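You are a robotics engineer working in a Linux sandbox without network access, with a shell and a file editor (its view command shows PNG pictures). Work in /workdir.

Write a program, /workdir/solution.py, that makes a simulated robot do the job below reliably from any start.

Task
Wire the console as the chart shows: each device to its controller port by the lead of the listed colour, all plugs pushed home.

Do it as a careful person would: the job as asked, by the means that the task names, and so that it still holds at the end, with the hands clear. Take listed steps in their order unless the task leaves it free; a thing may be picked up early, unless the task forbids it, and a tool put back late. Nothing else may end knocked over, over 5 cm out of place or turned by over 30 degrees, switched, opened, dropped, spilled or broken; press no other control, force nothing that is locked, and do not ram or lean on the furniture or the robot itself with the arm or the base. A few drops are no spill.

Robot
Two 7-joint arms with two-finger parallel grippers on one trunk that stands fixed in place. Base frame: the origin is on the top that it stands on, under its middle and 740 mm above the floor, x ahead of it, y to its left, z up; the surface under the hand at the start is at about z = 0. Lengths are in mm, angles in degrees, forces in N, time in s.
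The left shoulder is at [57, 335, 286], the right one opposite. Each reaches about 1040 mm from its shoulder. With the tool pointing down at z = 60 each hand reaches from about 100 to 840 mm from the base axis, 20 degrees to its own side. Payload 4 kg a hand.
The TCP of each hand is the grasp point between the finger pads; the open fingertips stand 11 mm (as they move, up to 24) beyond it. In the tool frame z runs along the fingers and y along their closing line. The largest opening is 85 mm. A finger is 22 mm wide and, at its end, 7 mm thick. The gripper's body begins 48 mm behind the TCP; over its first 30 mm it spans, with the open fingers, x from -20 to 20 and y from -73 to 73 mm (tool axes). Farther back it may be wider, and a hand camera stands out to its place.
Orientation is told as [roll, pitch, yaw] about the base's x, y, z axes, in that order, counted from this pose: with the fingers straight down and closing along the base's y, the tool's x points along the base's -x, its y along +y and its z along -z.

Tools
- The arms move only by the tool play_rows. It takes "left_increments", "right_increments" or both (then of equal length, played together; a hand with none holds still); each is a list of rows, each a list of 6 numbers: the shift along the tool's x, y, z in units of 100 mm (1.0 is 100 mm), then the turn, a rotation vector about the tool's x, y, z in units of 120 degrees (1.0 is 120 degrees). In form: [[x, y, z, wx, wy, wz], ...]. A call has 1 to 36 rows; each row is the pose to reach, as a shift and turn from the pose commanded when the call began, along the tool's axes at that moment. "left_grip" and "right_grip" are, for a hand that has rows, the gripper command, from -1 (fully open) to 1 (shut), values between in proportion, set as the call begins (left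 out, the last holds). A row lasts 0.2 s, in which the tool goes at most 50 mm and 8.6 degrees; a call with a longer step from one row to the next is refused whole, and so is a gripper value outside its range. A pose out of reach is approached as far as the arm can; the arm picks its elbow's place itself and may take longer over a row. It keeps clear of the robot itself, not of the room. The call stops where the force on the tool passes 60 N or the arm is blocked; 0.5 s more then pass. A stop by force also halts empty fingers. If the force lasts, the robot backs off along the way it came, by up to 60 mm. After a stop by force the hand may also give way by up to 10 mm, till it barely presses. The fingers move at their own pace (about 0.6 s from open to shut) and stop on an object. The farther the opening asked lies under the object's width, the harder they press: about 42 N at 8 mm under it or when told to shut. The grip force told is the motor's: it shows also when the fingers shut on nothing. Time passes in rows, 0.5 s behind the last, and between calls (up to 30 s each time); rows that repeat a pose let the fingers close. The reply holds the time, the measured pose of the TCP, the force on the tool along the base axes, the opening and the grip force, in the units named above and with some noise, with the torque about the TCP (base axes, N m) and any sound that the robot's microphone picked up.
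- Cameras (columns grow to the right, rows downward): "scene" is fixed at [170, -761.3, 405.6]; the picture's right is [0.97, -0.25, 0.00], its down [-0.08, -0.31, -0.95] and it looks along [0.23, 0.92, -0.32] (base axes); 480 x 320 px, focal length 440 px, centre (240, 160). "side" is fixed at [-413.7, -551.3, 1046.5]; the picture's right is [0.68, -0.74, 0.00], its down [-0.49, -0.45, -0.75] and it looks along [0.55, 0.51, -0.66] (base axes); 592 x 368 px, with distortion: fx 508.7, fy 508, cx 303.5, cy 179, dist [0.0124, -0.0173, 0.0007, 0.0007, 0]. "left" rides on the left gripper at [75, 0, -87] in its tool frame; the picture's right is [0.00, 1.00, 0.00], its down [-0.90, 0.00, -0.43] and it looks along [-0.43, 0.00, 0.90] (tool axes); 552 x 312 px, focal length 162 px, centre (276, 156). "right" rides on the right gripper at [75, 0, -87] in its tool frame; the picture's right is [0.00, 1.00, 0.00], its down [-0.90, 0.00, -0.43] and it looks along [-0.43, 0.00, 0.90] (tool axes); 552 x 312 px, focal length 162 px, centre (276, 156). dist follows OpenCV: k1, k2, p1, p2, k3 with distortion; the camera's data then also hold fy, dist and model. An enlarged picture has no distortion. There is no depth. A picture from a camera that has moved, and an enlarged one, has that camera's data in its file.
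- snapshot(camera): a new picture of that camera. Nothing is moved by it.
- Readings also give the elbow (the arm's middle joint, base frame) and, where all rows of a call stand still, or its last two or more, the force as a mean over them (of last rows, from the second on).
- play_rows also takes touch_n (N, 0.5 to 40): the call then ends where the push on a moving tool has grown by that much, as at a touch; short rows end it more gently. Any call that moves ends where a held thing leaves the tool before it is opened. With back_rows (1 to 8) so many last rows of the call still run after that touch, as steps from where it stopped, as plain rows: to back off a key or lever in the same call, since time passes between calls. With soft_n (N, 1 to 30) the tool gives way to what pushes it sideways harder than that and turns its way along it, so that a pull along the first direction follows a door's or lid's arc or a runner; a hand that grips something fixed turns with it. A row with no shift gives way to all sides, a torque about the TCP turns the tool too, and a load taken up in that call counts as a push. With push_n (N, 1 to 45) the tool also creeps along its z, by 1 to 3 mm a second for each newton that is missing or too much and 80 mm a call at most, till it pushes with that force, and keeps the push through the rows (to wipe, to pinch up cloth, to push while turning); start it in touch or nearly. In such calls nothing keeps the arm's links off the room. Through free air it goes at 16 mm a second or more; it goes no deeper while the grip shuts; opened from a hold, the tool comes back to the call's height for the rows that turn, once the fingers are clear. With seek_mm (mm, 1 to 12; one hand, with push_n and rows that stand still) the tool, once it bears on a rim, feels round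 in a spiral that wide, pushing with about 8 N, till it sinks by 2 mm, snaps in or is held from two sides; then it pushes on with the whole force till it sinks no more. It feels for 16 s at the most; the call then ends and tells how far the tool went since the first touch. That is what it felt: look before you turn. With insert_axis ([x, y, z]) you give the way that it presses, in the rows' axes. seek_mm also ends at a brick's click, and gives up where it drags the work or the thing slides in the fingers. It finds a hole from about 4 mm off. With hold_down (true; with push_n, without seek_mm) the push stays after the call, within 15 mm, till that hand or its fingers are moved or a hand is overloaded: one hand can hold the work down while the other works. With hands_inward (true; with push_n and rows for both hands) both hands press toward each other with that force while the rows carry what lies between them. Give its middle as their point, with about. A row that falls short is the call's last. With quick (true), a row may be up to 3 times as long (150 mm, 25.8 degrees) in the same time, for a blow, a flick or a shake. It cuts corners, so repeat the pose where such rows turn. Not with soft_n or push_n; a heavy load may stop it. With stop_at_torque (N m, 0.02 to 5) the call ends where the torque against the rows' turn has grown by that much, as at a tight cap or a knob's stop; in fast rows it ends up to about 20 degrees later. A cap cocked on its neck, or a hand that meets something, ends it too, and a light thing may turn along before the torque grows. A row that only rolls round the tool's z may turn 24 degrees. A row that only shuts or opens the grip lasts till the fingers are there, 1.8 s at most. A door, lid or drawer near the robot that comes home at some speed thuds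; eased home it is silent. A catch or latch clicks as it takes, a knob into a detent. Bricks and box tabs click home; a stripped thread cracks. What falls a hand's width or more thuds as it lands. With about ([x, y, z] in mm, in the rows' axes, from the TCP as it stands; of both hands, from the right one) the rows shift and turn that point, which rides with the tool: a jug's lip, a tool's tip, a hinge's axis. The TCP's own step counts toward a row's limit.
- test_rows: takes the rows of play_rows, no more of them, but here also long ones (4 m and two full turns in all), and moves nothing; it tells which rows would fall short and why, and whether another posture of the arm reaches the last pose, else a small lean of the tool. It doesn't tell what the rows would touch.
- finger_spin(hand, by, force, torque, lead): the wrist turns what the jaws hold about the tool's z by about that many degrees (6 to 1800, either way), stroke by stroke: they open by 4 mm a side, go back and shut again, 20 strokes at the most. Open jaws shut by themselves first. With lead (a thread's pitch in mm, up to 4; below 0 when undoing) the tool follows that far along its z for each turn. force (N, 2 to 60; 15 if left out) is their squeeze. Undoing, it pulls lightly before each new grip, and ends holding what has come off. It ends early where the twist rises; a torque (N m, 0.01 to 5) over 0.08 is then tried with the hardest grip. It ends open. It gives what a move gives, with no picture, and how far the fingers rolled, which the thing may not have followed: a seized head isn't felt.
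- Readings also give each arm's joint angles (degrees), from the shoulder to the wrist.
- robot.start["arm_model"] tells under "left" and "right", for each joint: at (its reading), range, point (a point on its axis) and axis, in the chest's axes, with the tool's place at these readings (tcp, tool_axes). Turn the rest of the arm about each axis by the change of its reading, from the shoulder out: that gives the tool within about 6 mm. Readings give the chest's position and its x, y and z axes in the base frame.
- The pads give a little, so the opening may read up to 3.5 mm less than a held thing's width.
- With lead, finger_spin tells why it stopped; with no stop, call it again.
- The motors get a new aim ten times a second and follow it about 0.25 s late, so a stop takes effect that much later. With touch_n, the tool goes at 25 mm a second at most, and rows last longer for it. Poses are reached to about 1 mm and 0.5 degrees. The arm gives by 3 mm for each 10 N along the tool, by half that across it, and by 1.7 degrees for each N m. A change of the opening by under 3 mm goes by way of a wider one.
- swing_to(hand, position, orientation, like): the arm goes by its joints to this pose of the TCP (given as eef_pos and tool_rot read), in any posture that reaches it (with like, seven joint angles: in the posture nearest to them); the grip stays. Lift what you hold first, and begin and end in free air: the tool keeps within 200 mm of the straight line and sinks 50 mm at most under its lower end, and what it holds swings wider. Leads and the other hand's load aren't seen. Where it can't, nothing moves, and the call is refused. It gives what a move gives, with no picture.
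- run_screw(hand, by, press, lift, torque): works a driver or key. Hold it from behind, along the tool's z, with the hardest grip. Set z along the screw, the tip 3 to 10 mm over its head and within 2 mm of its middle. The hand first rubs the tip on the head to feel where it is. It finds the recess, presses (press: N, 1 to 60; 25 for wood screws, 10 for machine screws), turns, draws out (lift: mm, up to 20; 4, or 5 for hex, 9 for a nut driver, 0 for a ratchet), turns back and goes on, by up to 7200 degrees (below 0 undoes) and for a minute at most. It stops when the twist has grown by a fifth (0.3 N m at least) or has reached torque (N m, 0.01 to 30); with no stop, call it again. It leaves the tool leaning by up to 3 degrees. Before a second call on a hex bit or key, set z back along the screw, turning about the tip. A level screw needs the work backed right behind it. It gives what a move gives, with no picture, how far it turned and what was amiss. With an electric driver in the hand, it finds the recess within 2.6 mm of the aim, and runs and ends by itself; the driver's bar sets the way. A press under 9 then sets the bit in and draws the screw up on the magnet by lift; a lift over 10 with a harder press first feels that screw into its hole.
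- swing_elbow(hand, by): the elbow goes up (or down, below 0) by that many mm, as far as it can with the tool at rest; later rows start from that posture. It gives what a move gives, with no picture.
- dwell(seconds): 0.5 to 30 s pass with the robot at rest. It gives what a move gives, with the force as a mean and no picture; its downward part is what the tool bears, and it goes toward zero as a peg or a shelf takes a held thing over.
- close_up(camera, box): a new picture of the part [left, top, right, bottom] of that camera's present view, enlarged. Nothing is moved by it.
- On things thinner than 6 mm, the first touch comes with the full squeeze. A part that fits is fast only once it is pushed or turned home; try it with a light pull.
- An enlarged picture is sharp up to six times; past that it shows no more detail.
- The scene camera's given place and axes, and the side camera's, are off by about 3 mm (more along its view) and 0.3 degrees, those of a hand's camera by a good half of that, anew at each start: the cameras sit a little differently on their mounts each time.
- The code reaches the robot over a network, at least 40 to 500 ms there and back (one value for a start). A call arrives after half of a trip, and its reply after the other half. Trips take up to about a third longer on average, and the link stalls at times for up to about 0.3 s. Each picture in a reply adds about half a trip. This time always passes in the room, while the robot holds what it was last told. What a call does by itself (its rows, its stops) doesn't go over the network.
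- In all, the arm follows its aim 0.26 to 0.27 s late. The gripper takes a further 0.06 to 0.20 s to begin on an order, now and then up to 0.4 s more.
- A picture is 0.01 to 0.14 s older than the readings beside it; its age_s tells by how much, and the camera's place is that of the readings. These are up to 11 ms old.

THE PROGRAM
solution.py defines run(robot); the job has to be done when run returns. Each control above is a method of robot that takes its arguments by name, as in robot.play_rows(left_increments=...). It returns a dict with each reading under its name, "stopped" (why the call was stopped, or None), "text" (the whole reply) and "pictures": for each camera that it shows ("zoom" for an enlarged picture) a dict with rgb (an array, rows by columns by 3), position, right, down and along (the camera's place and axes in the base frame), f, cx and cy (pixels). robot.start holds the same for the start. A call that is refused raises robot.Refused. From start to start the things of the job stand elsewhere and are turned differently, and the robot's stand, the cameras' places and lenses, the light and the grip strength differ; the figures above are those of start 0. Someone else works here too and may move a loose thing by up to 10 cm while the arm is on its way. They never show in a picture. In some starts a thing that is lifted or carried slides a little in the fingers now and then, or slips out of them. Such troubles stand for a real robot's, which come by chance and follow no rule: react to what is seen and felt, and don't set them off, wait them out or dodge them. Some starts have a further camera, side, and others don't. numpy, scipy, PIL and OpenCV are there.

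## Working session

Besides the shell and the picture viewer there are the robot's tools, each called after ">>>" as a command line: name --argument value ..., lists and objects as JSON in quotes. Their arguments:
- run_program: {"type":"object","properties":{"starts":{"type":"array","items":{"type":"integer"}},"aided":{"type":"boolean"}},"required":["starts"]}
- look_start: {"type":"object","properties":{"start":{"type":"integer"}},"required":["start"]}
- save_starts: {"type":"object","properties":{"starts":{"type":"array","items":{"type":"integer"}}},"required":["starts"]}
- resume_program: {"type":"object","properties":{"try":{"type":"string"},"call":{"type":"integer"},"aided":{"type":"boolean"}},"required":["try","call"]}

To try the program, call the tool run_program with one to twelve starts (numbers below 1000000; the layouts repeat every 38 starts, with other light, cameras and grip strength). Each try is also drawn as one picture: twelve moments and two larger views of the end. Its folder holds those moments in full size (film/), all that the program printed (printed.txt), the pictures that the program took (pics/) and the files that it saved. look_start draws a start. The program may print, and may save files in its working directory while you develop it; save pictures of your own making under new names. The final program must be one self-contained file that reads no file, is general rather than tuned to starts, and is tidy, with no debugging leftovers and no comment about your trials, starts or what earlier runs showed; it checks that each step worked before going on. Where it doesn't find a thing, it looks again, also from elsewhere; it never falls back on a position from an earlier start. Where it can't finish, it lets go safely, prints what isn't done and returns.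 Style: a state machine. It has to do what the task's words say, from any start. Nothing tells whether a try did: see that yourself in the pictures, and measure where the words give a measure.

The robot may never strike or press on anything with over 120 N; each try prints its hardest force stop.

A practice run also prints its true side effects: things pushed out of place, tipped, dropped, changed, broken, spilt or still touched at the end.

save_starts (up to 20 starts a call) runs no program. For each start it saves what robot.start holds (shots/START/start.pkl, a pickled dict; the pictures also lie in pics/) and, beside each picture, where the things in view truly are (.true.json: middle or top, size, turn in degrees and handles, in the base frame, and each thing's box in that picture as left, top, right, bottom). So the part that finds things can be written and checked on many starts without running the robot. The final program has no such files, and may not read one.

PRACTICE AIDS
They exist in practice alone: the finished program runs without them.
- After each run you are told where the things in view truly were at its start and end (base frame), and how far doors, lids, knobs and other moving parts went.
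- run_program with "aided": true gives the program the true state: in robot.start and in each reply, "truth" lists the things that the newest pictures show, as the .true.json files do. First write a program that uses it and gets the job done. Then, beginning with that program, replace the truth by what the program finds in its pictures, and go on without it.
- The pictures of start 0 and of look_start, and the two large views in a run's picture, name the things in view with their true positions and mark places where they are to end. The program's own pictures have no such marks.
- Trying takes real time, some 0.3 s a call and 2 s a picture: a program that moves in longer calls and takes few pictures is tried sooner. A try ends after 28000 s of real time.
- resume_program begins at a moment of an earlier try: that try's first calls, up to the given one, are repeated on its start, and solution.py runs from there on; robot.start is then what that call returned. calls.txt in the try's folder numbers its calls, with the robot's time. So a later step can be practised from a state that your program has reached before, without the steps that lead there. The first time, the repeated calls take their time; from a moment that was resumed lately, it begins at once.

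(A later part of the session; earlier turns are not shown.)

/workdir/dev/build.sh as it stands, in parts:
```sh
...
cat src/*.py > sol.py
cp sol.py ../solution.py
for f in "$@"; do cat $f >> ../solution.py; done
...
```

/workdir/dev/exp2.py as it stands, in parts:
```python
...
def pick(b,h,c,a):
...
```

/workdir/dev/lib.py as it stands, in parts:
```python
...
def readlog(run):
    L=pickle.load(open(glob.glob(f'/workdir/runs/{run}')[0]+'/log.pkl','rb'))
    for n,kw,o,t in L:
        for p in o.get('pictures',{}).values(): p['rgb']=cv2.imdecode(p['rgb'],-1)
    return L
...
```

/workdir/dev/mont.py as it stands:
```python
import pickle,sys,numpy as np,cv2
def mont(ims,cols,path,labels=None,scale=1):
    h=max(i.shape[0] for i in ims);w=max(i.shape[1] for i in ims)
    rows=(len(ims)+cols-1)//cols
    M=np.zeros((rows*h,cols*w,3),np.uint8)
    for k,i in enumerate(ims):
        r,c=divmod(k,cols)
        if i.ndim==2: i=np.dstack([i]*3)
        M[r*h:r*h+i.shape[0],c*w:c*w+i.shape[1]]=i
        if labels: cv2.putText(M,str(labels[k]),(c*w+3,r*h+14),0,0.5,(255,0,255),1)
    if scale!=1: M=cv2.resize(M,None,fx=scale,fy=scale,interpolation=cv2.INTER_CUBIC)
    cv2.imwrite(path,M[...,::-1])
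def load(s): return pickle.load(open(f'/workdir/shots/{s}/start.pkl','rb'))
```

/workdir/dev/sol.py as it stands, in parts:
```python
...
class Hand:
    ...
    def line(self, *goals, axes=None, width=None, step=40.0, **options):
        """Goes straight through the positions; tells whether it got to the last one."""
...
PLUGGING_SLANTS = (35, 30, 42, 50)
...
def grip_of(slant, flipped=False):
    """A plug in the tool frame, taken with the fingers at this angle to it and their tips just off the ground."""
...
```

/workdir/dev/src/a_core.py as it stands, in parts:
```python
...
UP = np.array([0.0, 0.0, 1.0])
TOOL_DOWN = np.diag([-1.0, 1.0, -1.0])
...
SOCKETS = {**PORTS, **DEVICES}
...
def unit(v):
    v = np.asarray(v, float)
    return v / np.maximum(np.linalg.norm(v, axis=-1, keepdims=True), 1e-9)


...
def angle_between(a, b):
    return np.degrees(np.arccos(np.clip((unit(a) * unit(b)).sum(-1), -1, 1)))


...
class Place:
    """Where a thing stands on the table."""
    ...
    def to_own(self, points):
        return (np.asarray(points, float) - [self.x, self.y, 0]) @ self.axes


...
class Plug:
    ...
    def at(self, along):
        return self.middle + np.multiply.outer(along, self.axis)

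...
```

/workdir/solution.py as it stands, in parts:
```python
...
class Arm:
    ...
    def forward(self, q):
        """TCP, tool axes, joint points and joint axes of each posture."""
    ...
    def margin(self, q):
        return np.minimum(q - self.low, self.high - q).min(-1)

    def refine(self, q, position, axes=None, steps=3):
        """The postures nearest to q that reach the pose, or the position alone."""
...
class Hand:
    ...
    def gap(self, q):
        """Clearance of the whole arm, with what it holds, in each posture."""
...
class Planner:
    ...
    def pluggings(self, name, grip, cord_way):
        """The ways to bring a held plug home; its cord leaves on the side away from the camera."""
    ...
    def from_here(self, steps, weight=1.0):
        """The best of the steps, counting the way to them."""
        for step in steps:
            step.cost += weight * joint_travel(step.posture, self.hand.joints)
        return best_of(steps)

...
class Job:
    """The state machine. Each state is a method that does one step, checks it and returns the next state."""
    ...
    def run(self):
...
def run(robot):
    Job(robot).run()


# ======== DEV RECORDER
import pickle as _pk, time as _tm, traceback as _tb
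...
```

View /workdir/view/a.png

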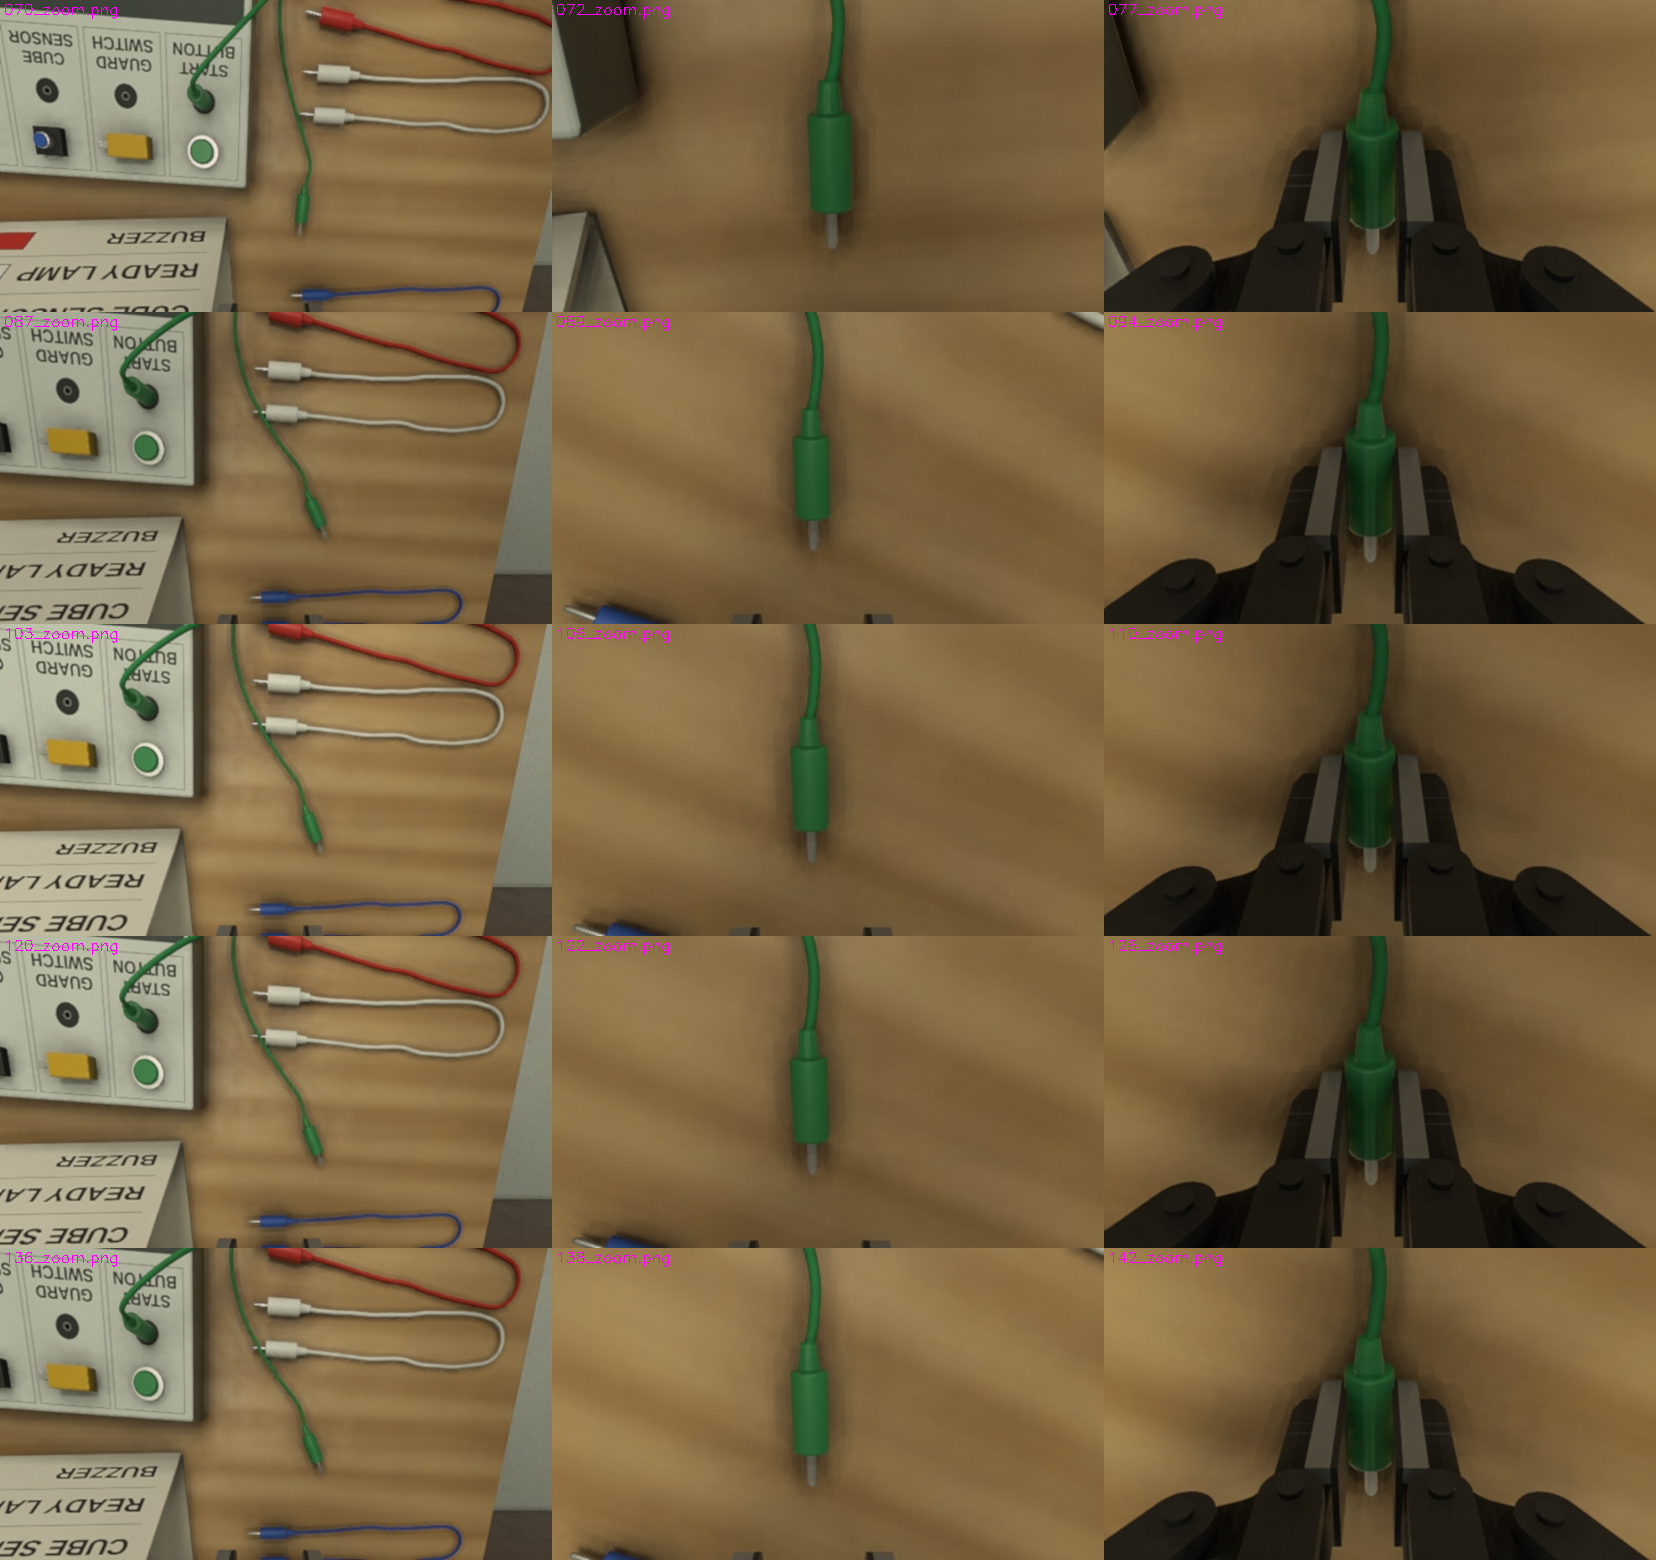

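View /workdir/runs/010_start10/film.png

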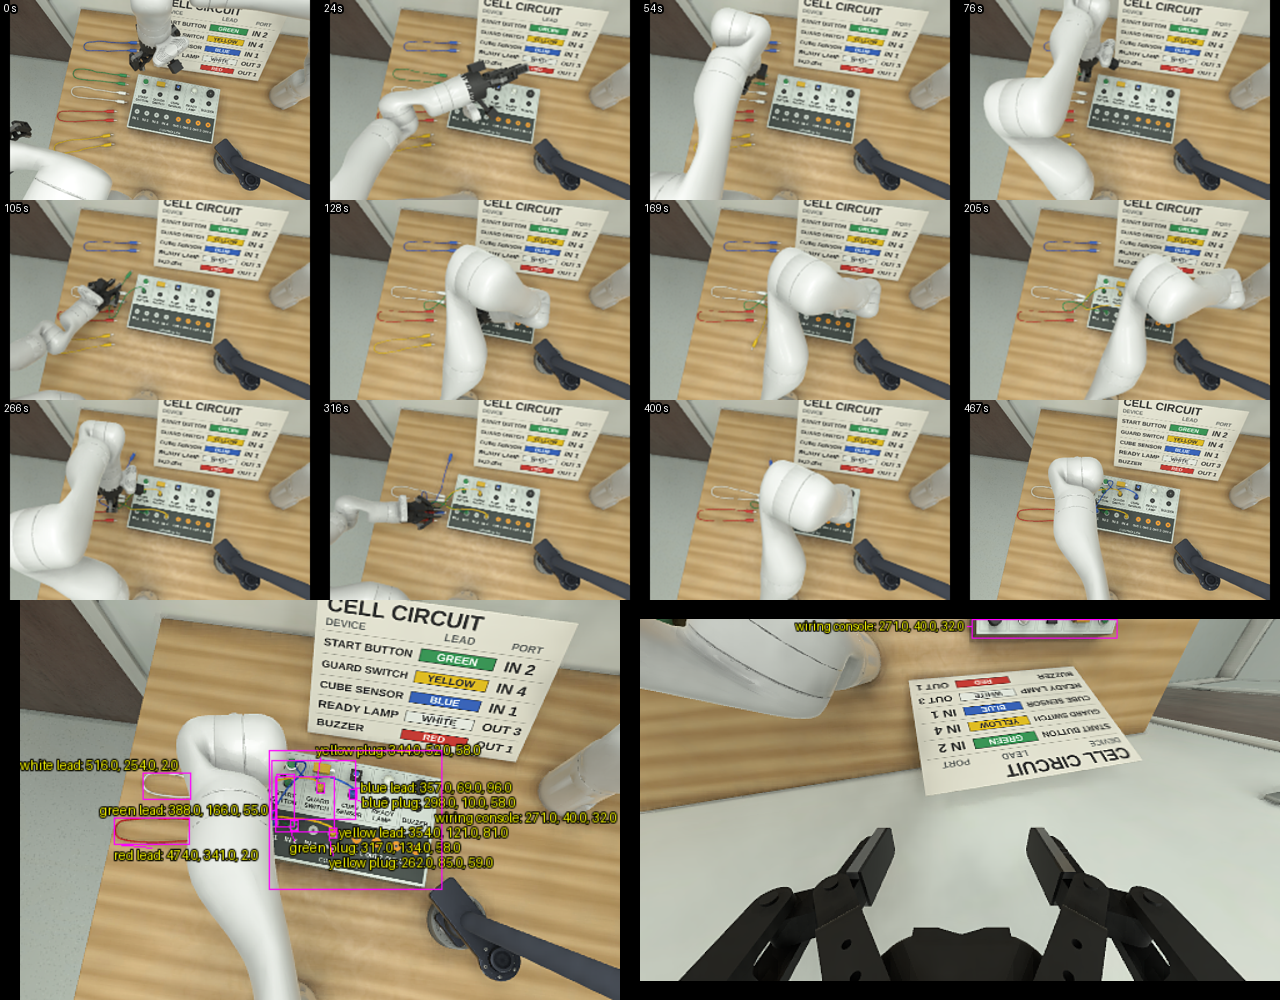

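```bash
cd /workdir/dev; cat > t_ins.py <<'E'
from lib import *
import re
def pose(o):
    return np.array(o['left_eef_pos']),Rotation.from_euler('xyz',o['left_tool_rot'],degrees=True).as_matrix()@TOOL_DOWN
for r in sys.argv[1:]:
    L=readlog(r)
    for i,(n,kw,o,t) in enumerate(L):
        if n=='play_rows' and kw.get('touch_n')==4 and o['left_eef_pos'][2]>60:
            p0,a0=pose(o)
            j=i+1
            while L[j][0]!='play_rows': j+=1
            k=j
            while L[k+1][0]=='play_rows' and L[k+1][1].get('touch_n')==25: k+=1
            p1,a1=pose(L[k][2])
            side=unit(a0[:,0]*[1,1,0]); F=np.stack([side,np.cross(UP,side),UP],1)
            slant=angle_between(a0[:,2],-UP); g=grip_of(int(min(PLUGGING_SLANTS,key=lambda s:abs(s-slant))))
            c0=p0+a0@g.at(0); c1=p1+a1@g.at(0)
            print(r[4:],i,'slant %.0f'%slant,'z0 %.1f'%p0[2],'mid moved',(c1-c0)@F,'turn',Rotation.from_matrix(a1@a0.T).as_rotvec(degrees=True)@F,'seek' if 'seek_mm' in L[j][1] else '', 'snap' if any('snap' in L[m][2].get('text','') for m in range(i,k+1)) else '', 'w',L[k][2]['left_grip_width'])
E
python3 t_ins.py 010_start1 010_start6 010_start10 010_start13; ls ../runs/010_start10/pics | grep png | tr '\n' ' ' | sed 's/_zoom.png//g'; grep -n "didn't go home" -B9 ../runs/010_start10/printed.txt | cut -c1-330 | head -24
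```

```text
start1 33 slant 35 z0 92.1 mid moved [  2.44   0.13 -13.7 ] turn [-0.09  2.9   0.56] seek snap w 12.6
start1 139 slant 35 z0 88.3 mid moved [  0.76   0.47 -13.42] turn [0.39 2.8  0.2 ] seek snap w 12.7
start1 175 slant 35 z0 87.2 mid moved [  0.44   0.29 -10.06] turn [-0.1   2.7   0.86] seek snap w 12.7
start1 196 slant 42 z0 87.3 mid moved [ -0.16   0.99 -12.35] turn [-0.15  2.8   0.24] seek snap w 13.1
start1 218 slant 35 z0 91.4 mid moved [  2.22  -0.53 -13.61] turn [-0.09  1.6   0.36] seek snap w 12.7
start6 34 slant 35 z0 91.1 mid moved [ -0.12  -1.78 -16.28] turn [-0.8   6.3   0.71] seek snap w 12.9
start10 38 slant 35 z0 90.0 mid moved [  1.11   0.11 -12.2 ] turn [-0.41  3.5   0.6 ] seek snap w 12.9
start10 61 slant 35 z0 90.1 mid moved [  0.46   0.27 -12.52] turn [ 0.48  2.5  -0.15] seek snap w 12.8
start10 83 slant 35 z0 90.1 mid moved [ -0.54   0.97 -13.13] turn [-0.32  3.1   0.14] seek snap w 12.9
start10 105 slant 50 z0 82.2 mid moved [-0.09  0.11 -7.79] turn [ 0.26  0.3  -0.11]  snap w 13.0
start10 126 slant 35 z0 91.7 mid moved [ 0.6   1.39 -9.63] turn [0.32 1.2  0.37] seek  w 12.9
start10 150 slant 35 z0 89.4 mid moved [ 1.07 -0.16 -6.66] turn [ 0.57  1.1  -0.01] seek  w 12.6
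start10 202 slant 35 z0 86.3 mid moved [-0.46  0.15 -7.81] turn [ 0.25  0.3  -0.07]  snap w 12.9
start10 226 slant 50 z0 86.7 mid moved [  0.3    0.6  -13.08] turn [ 0.07  3.4  -0.28] seek snap w 12.7
start13 33 slant 35 z0 89.3 mid moved [  0.38   1.24 -12.99] turn [-0.47  2.6  -0.04] seek snap w 12.9
start13 112 slant 35 z0 87.8 mid moved [ -0.15   0.43 -11.64] turn [-1.43  4.    0.68] seek snap w 12.9
start13 134 slant 35 z0 84.6 mid moved [  0.01  -0.02 -10.05] turn [0.24 0.8  0.03]  snap w 12.8
start13 156 slant 42 z0 87.3 mid moved [ -0.29   0.4  -13.45] turn [ 0.14  3.1  -0.14] seek snap w 12.8
start13 178 slant 35 z0 90.7 mid moved [ -0.25   1.88 -11.06] turn [ 0.73  2.7  -0.63] seek  w 12.6
start13 203 slant 42 z0 78.3 mid moved [-0.61  1.3  -5.1 ] turn [0.59 0.6  0.06]   w 12.8
start13 228 slant 35 z0 86.9 mid moved [-0.39  1.39 -7.48] turn [ 0.32  2.   -0.03] seek  w 12.9
start13 252 slant 35 z0 88.5 mid moved [ 3.36  1.84 -7.27] turn [ 0.33  0.1  -1.13] seek  w 12.9
000_left.png 000_right.png 000_scene.png 000_side.png 006 010 011 017 020 021 022 025 027 030 035 040 045 047 050 055 059 063 067 074 076 078 083 087 090 094 100 102 105 109 113 115 119 125 128 133 137 140 144 150 152 154 165 168 172 176 178 181 192 194 199 208 210 214 223 225 229 233 235 241 244 246 250 254 259 261 263 268 271 273 275 277 177-   [125] close_up
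178-   held 0.69 [ 5.9 -0.   0.8] 16.2
179-   [126] t=253.0 (6) play_ l [331.8, 149.9, 91.7] F [-0.7, 0.6, 2.9] w 12.9 q [50, 35, -20, 128, 60, 54, 19] stopped in row 6 (left hand): the force on the tool changed by as much as was asked; the commanded pose now lies on the row's line, as far along as th
180-   touch at -2.0
181-   [127] close_up
182-   held 0.62 [-11.9   0.   -0.2] 20.4
183-   [128] t=260.6 (23) play_ l [332.0, 148.2, 81.7] F [-0.8, 0.3, 1.0] w 12.9 q [52, 37, -19, 127, 61, 54, 15] the left tool went since the first touch: [0.5, -1.6, -9.8] stopped in row 2 (left hand): it sank and bears again, or is held from two sides; the commanded pose is now the measured one
184-   depth 7.6 False
185-   [129] t=262.2 (5) play_ l [331.0, 148.8, 171.3] F [0.1, -0.2, 0.5] w 12.9 q [47, 24, -24, 123, 49, 64, 32]
186:Setback in 'push': the plug didn't go home in IN 1.
--
210-   [149] close_up
211-   held 0.76 [-7.2  0.  -1.9] 21.0
212-   [150] t=298.9 (6) play_ l [331.2, 148.5, 89.4] F [-0.3, -0.5, 0.0] w 12.6 q [50, 35, -21, 128, 60, 54, 18] stopped in row 7 (left hand): the force on the tool changed by as much as was asked; the commanded pose now lies on the row's line, as far along as th
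213-   touch at 0.4
214-   [151] close_up
215-   held 0.61 [ 6.1 -0.   1.5] 5.9
216-   [152] t=304.1 (18) play_ l [329.9, 147.8, 82.4] F [-1.2, -0.3, 3.6] w 12.6 q [52, 36, -20, 128, 62, 54, 15] the left tool went since the first touch: [-0.9, -0.3, -4.2] stopped in row 2 (left hand): it sank and bears again, or is held from two sides; the commanded pose is now the measured one
217-   depth 7.1 False
218-   [153] t=305.8 (4) play_ l [330.9, 149.6, 170.4] F [0.0, -0.1, -0.8] w 12.6 q [46, 23, -25, 124, 50, 63, 32]
219:Setback in 'push': the plug didn't go home in IN 1.
```

```bash
cd /workdir/dev; cat > pick.py <<'E'
import sys,glob
from mont import *
# usage: pick.py RUN:n,n,n RUN:n ...   [cols=3]
I=[];N=[];cols=3;W=552
for a in sys.argv[1:]:
    if a.startswith('cols='): cols=int(a[5:]); continue
    if a.startswith('w='): W=int(a[2:]); continue
    r,ns=a.split(':')
    for n in ns.split(','):
        f=sorted(glob.glob(f'/workdir/runs/{r}/pics/{int(n):03d}_*.png'))[0]
        i=cv2.imread(f)[...,::-1]; I.append(cv2.resize(i,(W,int(W*i.shape[0]/i.shape[1])),interpolation=cv2.INTER_AREA)); N.append(r[4:]+':'+n)
mont(I,cols,'/workdir/view/a.png',N)
E
python3 pick.py 010_start10:150,152,154,176,178,181,261,273,277 010_start1:250,254,262
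```

```text
(no output)
```

View /workdir/view/a.png

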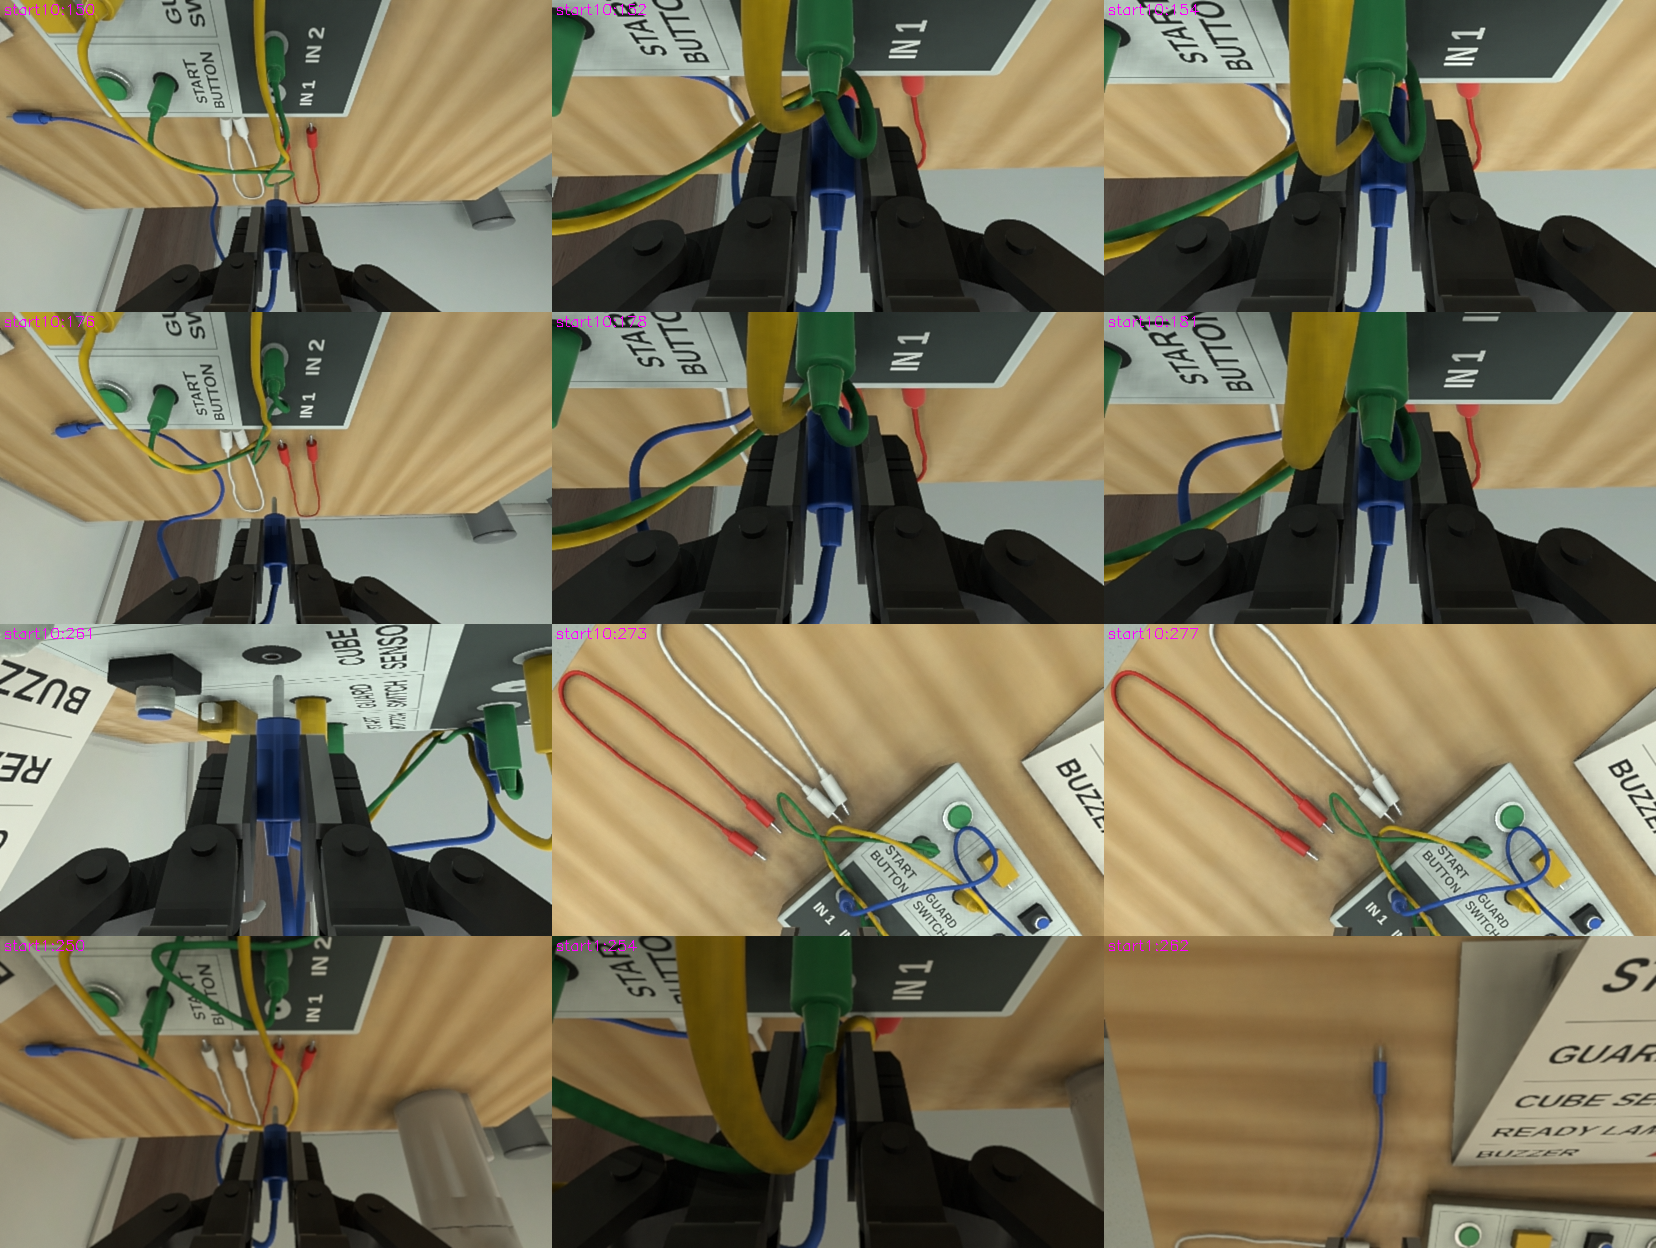

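```bash
cd /workdir/dev; ls ../shots | tr '\n' ' '; ls ../shots/1 ../shots/1/pics; python3 - <<'E'
import json,glob
T=json.load(open(glob.glob('/workdir/shots/1/pics/*scene*.true.json')[0]))
for t in (T if isinstance(T,list) else T['things']): print(json.dumps(t)[:420])
E
```

```text
0 1 10 11 12 13 14 15 16 17 18 19 2 20 21 22 23 24 25 26 27 3 4 5 6 7 8 9 ../shots/1:
pics
start.pkl

../shots/1/pics:
000_left.json
000_left.png
000_left.true.json
000_right.json
000_right.png
000_right.true.json
000_scene.json
000_scene.png
000_scene.true.json
000_side.json
000_side.png
000_side.true.json
{"name": "green lead", "centre": [395.0, 304.0, 2.0], "corners": [[376.0, 384.0, 2.0], [384.0, 209.0, 6.0], [419.0, 212.0, 6.0], [402.0, 387.0, 2.0]], "top_z": 6.0, "box": [127, 249, 161, 316]}
{"name": "green plug", "centre": [386.0, 185.0, 7.0], "size": [13.0, 13.0, 51.0], "yaw": -6.0, "tilt": 90, "foot_top_z": [0.0, 13.0], "box": [157, 236, 164, 250]}
{"name": "green plug", "centre": [421.0, 188.0, 7.0], "size": [13.0, 13.0, 51.0], "yaw": 2.0, "tilt": 90, "foot_top_z": [0.0, 13.0], "box": [138, 237, 146, 251]}
{"name": "yellow lead", "centre": [158.0, 297.0, 2.0], "corners": [[111.0, 214.0, 6.0], [144.0, 203.0, 6.0], [197.0, 369.0, 2.0], [174.0, 377.0, 2.0]], "top_z": 6.0, "box": [262, 245, 303, 309]}
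{"name": "yellow plug", "centre": [104.0, 192.0, 7.0], "size": [13.0, 13.0, 51.0], "yaw": -27.0, "tilt": 90, "foot_top_z": [0.0, 13.0], "box": [300, 236, 309, 250]}
{"name": "yellow plug", "centre": [137.0, 180.0, 7.0], "size": [13.0, 13.0, 51.0], "yaw": -53.0, "tilt": 90, "foot_top_z": [0.0, 13.0], "box": [282, 233, 291, 247]}
{"name": "blue lead", "centre": [542.0, 300.0, 2.0], "corners": [[525.0, 383.0, 2.0], [526.0, 205.0, 6.0], [561.0, 205.0, 6.0], [551.0, 384.0, 2.0]], "top_z": 6.0, "box": [31, 249, 86, 317]}
{"name": "blue plug", "centre": [527.0, 181.0, 7.0], "size": [13.0, 13.0, 51.0], "yaw": -175.0, "tilt": 90, "foot_top_z": [0.0, 13.0], "box": [83, 236, 93, 251]}
{"name": "blue plug", "centre": [562.0, 182.0, 7.0], "size": [13.0, 13.0, 51.0], "yaw": -6.0, "tilt": 90, "foot_top_z": [0.0, 13.0], "box": [64, 236, 76, 251]}
{"name": "white lead", "centre": [339.0, 307.0, 2.0], "corners": [[317.0, 214.0, 6.0], [352.0, 212.0, 6.0], [356.0, 388.0, 2.0], [330.0, 389.0, 2.0]], "top_z": 6.0, "box": [159, 250, 195, 317]}
{"name": "white plug", "centre": [316.0, 191.0, 7.0], "size": [13.0, 13.0, 51.0], "yaw": -162.0, "tilt": 90, "foot_top_z": [0.0, 13.0], "box": [192, 237, 200, 251]}
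{"name": "white plug", "centre": [351.0, 188.0, 7.0], "size": [13.0, 13.0, 51.0], "yaw": -10.0, "tilt": 90, "foot_top_z": [0.0, 13.0], "box": [174, 236, 183, 251]}
{"name": "red lead", "centre": [281.0, 311.0, 2.0], "corners": [[245.0, 221.0, 6.0], [279.0, 214.0, 6.0], [312.0, 389.0, 2.0], [287.0, 395.0, 2.0]], "top_z": 6.0, "box": [188, 250, 233, 318]}
{"name": "red plug", "centre": [240.0, 198.0, 7.0], "size": [13.0, 13.0, 51.0], "yaw": -106.0, "tilt": 90, "foot_top_z": [0.0, 13.0], "box": [230, 238, 239, 253]}
{"name": "red plug", "centre": [274.0, 191.0, 7.0], "size": [13.0, 13.0, 51.0], "yaw": -15.0, "tilt": 90, "foot_top_z": [0.0, 13.0], "box": [212, 237, 222, 251]}
{"name": "wiring console", "centre": [297.0, -37.0, 32.0], "size": [320.0, 210.0, 63.0], "yaw": -94.0, "tilt": 0, "foot_top_z": [0.0, 63.0], "box": [151, 157, 254, 229]}
```

```bash
cd /workdir/dev; cat > t_map.py <<'E'
from lib import *
im=np.full((1100,1500,3),255,np.uint8)
def P(p): return (int(750+1.2*p[0]),int(500-1.2*p[1]))
C={'red':(220,0,0),'green':(0,160,0),'blue':(0,0,220),'yellow':(220,180,0),'white':(130,130,130)}
names=set()
for s in range(28):
    T={}
    for f in glob.glob(f'/workdir/shots/{s}/pics/*.true.json'):
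        J=json.load(open(f))
        for t in (J if isinstance(J,list) else J['things']): T[(t['name'],tuple(t.get('centre',t.get('top',[]))))]=t
    T=list(T.values()); names|={t['name'] for t in T}
    c=[t for t in T if t['name']=='wiring console']
    if not c: continue
    c=c[0]; yaw=c['yaw']; yaw=yaw if yaw<0 else yaw-180
    pl=Place(*c['centre'][:2],yaw)
    print(s,c['centre'][:2],yaw,end='; ')
    for t in T:
        col=t['name'].split()[0]
        if t['name'].endswith('lead'):
            k=pl.to_own(t['corners']); cv2.polylines(im,[np.int32([P(p) for p in k])],True,C[col],1)
        elif t['name'].endswith('plug'): cv2.circle(im,P(pl.to_own(t['centre'])),4,C[col],-1)
        elif 'chart' in t['name']: cv2.circle(im,P(pl.to_own(t['centre'])),5,(0,0,0),1)
    for p,r in (((0,0,0),58),((57,335,0),50),((57,-335,0),50)): cv2.circle(im,P(pl.to_own(p)),int(r*1.2),(150,0,150),1)
print(names)
cv2.rectangle(im,P((-160,105)),P((160,-105)),(0,0,0),2)
for n,p in SOCKETS.items(): cv2.circle(im,P(p),8,(0,0,0),1)
for x in range(-600,601,100): cv2.putText(im,str(x),P((x,-470)),0,0.5,(0,0,0)); cv2.line(im,P((x,-450)),P((x,-440)),(0,0,0))
for y in range(-400,401,100): cv2.putText(im,str(y),P((-620,y)),0,0.5,(0,0,0))
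cv2.imwrite('/workdir/view/a.png',im[...,::-1])
E
python3 t_map.py
```

```text
0 [286.0, -64.0] -103.0; 1 [297.0, -37.0] -94.0; 4 [377.0, 157.0] -90.0; 5 [343.0, 57.0] -85.0; 6 [353.0, 117.0] -81.0; 8 [266.0, 24.0] -132.0; 10 [271.0, 40.0] -138.0; 11 [256.0, 17.0] -131.0; 13 [347.0, 8.0] -102.0; 14 [303.0, -46.0] -88.0; 19 [379.0, 164.0] -89.0; 22 [298.0, 70.0] -77.0; 26 [341.0, 107.0] -87.0; 27 [349.0, 36.0] -87.0; {'red lead', 'white lead', 'green plug', 'blue plug', 'door lever', 'yellow plug', 'wiring console', 'yellow lead', 'blue lead', 'wiring chart', 'red plug', 'green lead', 'white plug'}
```

View /workdir/view/a.png

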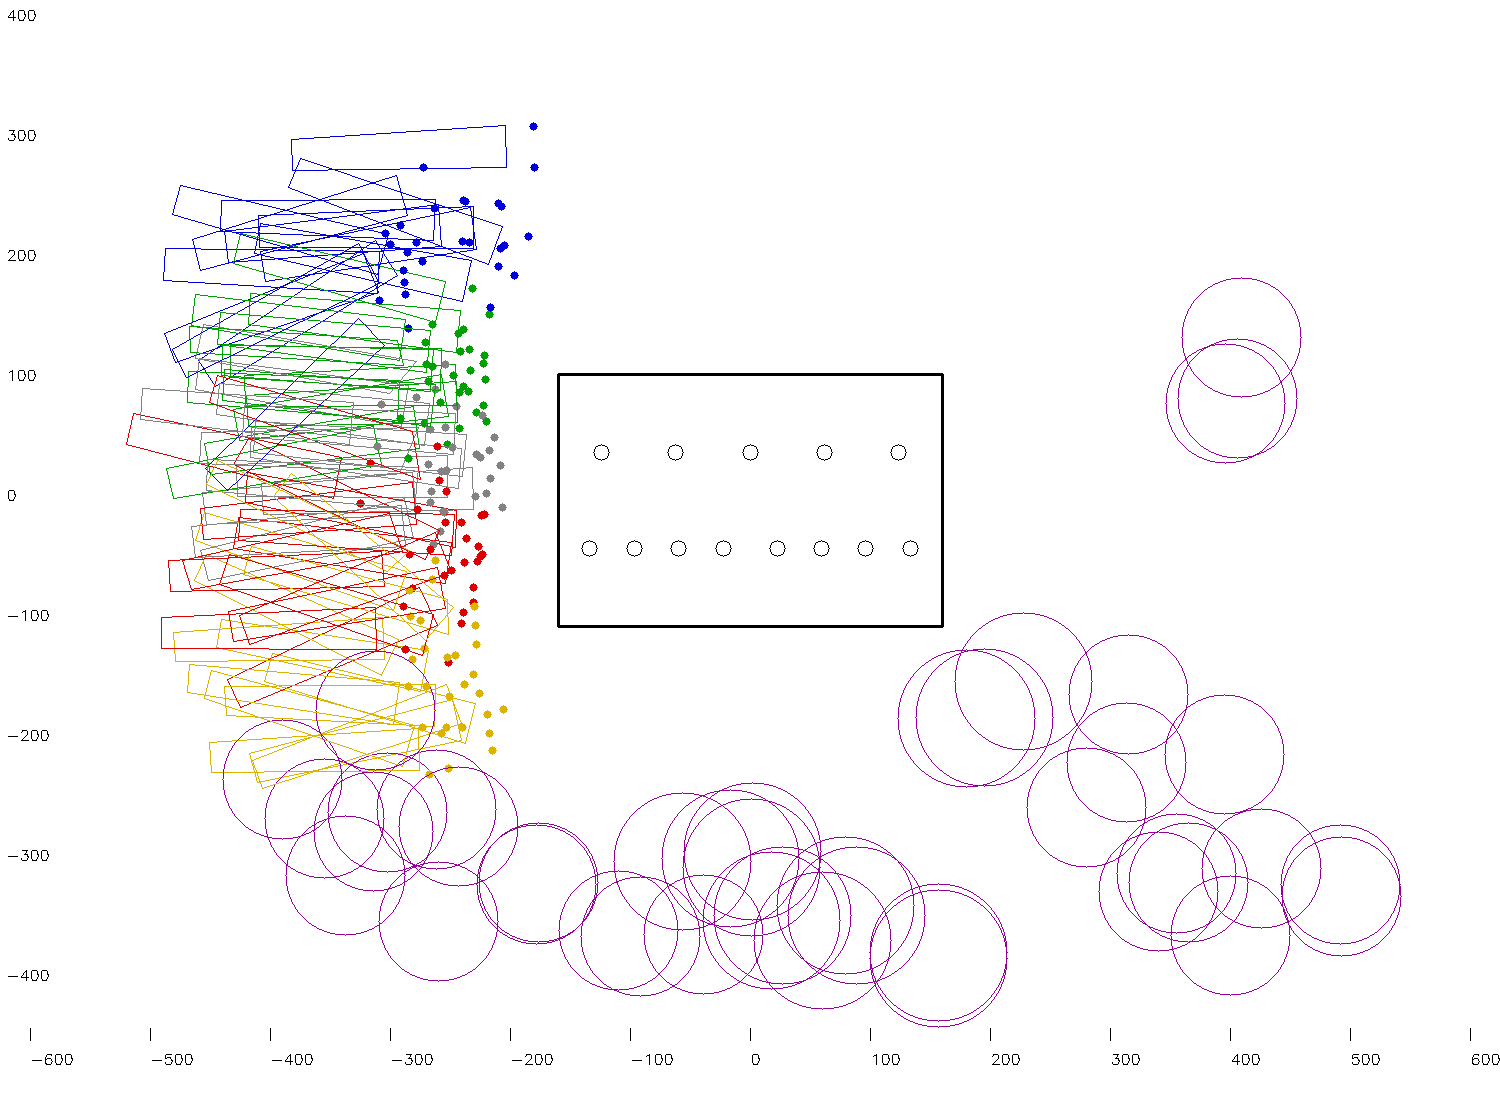

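```bash
cd /workdir/dev; cat > t_touch.py <<'E'
from lib import *
I=[];N=[]
for r in sys.argv[1:]:
    L=readlog(r)
    for i,(n,kw,o,t) in enumerate(L):
        if n=='play_rows' and kw.get('touch_n')==4 and o['left_eef_pos'][2]>60 and L[i+1][0]=='close_up':
            im=L[i+1][2]['pictures']['zoom']['rgb']; I.append(cv2.resize(im[0:130,206:346],None,fx=2,fy=2,interpolation=cv2.INTER_CUBIC)); N.append(f'{r[9:]}:{i}')
mont(I,6,'/workdir/view/a.png',N)
E
python3 t_touch.py 010_start1 010_start6 010_start10 010_start13
```

```text
(no output)
```

View /workdir/view/a.png

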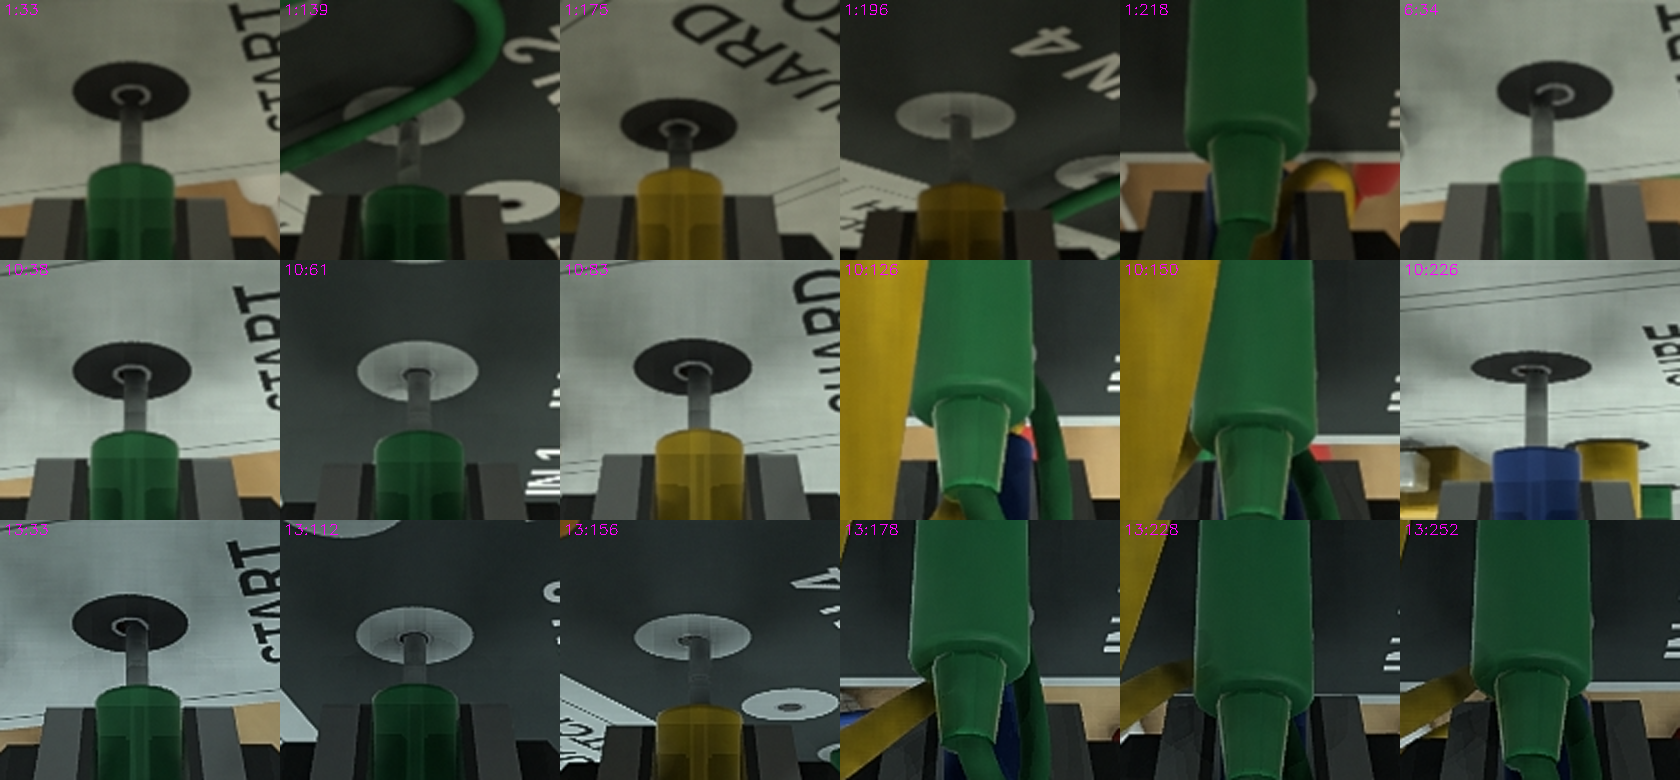

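```bash
cd /workdir/dev; cat > replay.py <<'E'
# replay(run, n): runs that try's own solution.py against its log up to call n; returns (module, job)
import pickle,glob,types,sys,io,contextlib
import numpy as np, cv2
class Stop(BaseException): pass
def replay(run,n,quiet=True):
    d=glob.glob(f'/workdir/runs/{run}')[0]
    L=pickle.load(open(d+'/log.pkl','rb'))
    for _,kw,o,t in L:
        for p in o.get('pictures',{}).values(): p['rgb']=cv2.imdecode(p['rgb'],-1)
    M=types.ModuleType('old'); sys.modules['old']=M
    exec(open(d+'/solution.py').read().split('# ======== DEV')[0],M.__dict__)
    class R:
        class Refused(Exception): pass
        start=L[0][2]; i=0
        def __getattr__(s,name):
            def f(**kw):
                s.i+=1
                if s.i>n or s.i>=len(L): raise Stop()
                assert L[s.i][0]==name,(s.i,L[s.i][0],name)
                if 'refused' in L[s.i][2]: raise s.Refused(L[s.i][2]['refused'])
                return L[s.i][2]
            return f
    job=M.Job(R())
    try:
        with contextlib.redirect_stdout(io.StringIO() if quiet else sys.stdout): job.run()
    except Stop: pass
    return M,job,L
E
grep -n "no free way" -B3 ../runs/010_start6/printed.txt | head -4 | cut -c1-200; grep -n "Taking" -B3 ../runs/010_start1/printed.txt | sed -n 16,19p | cut -c1-100
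cat > t_r.py <<'E'
from replay import *
np.set_printoptions(precision=1,suppress=True,linewidth=200)
M,job,L=replay('010_start6',int(sys.argv[1]))
h=job.hand; print(h.joints,h.pose[0], job.room.console, job.room.chart, h.arm.low,h.arm.high)
steps=job.planner.from_here(job.planner.pluggings('IN 2',h.load.plug,job.cord_way))
for s in steps[:4]:
    print(s.posture,round(s.cost))
    for count,rise in ((3,30),(5,0),(6,100)):
        vias=np.linspace(h.joints,s.posture,count+1); ends=h.arm.forward([h.joints,s.posture])[0]
        vias[1:-1]=h.arm.refine(vias[1:-1],np.linspace(*ends,count+1)[1:-1]+rise*M.UP,steps=5)
        print('  ',h.arm.margin(vias),h.gap(vias),np.linalg.norm(h.arm.forward(vias)[0]-h.load.anchor,axis=1))
E
```

```text
161-   [131] close_up
162-   held 0.67 [-7.1  0.1 -2.6] 35.7
163-   [132] t=250.0 (2) play_ l [453.2, 396.3, 99.0] F [0.6, 0.4, 0.2] w 13.1 q [-64, 46, -20, 136, 85, -40, 2]
164:Setback in 'carry': there is no free way for the arm.
88-   [69] t=130.2 (2) swing l [474.3, 183.9, 233.0] F [-0.6, 1.5, -0.9] w 26.6 q [-5, 32, -36, 84, 
89-   [70] close_up
90-   [71] t=134.2 (2) swing l [464.7, 238.1, 89.3] F [-0.6, -0.5, -0.1] w 26.6 q [-2, 34, -20, 109,
91:Taking a green plug at [441. 227.   6.], slant 90.
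```

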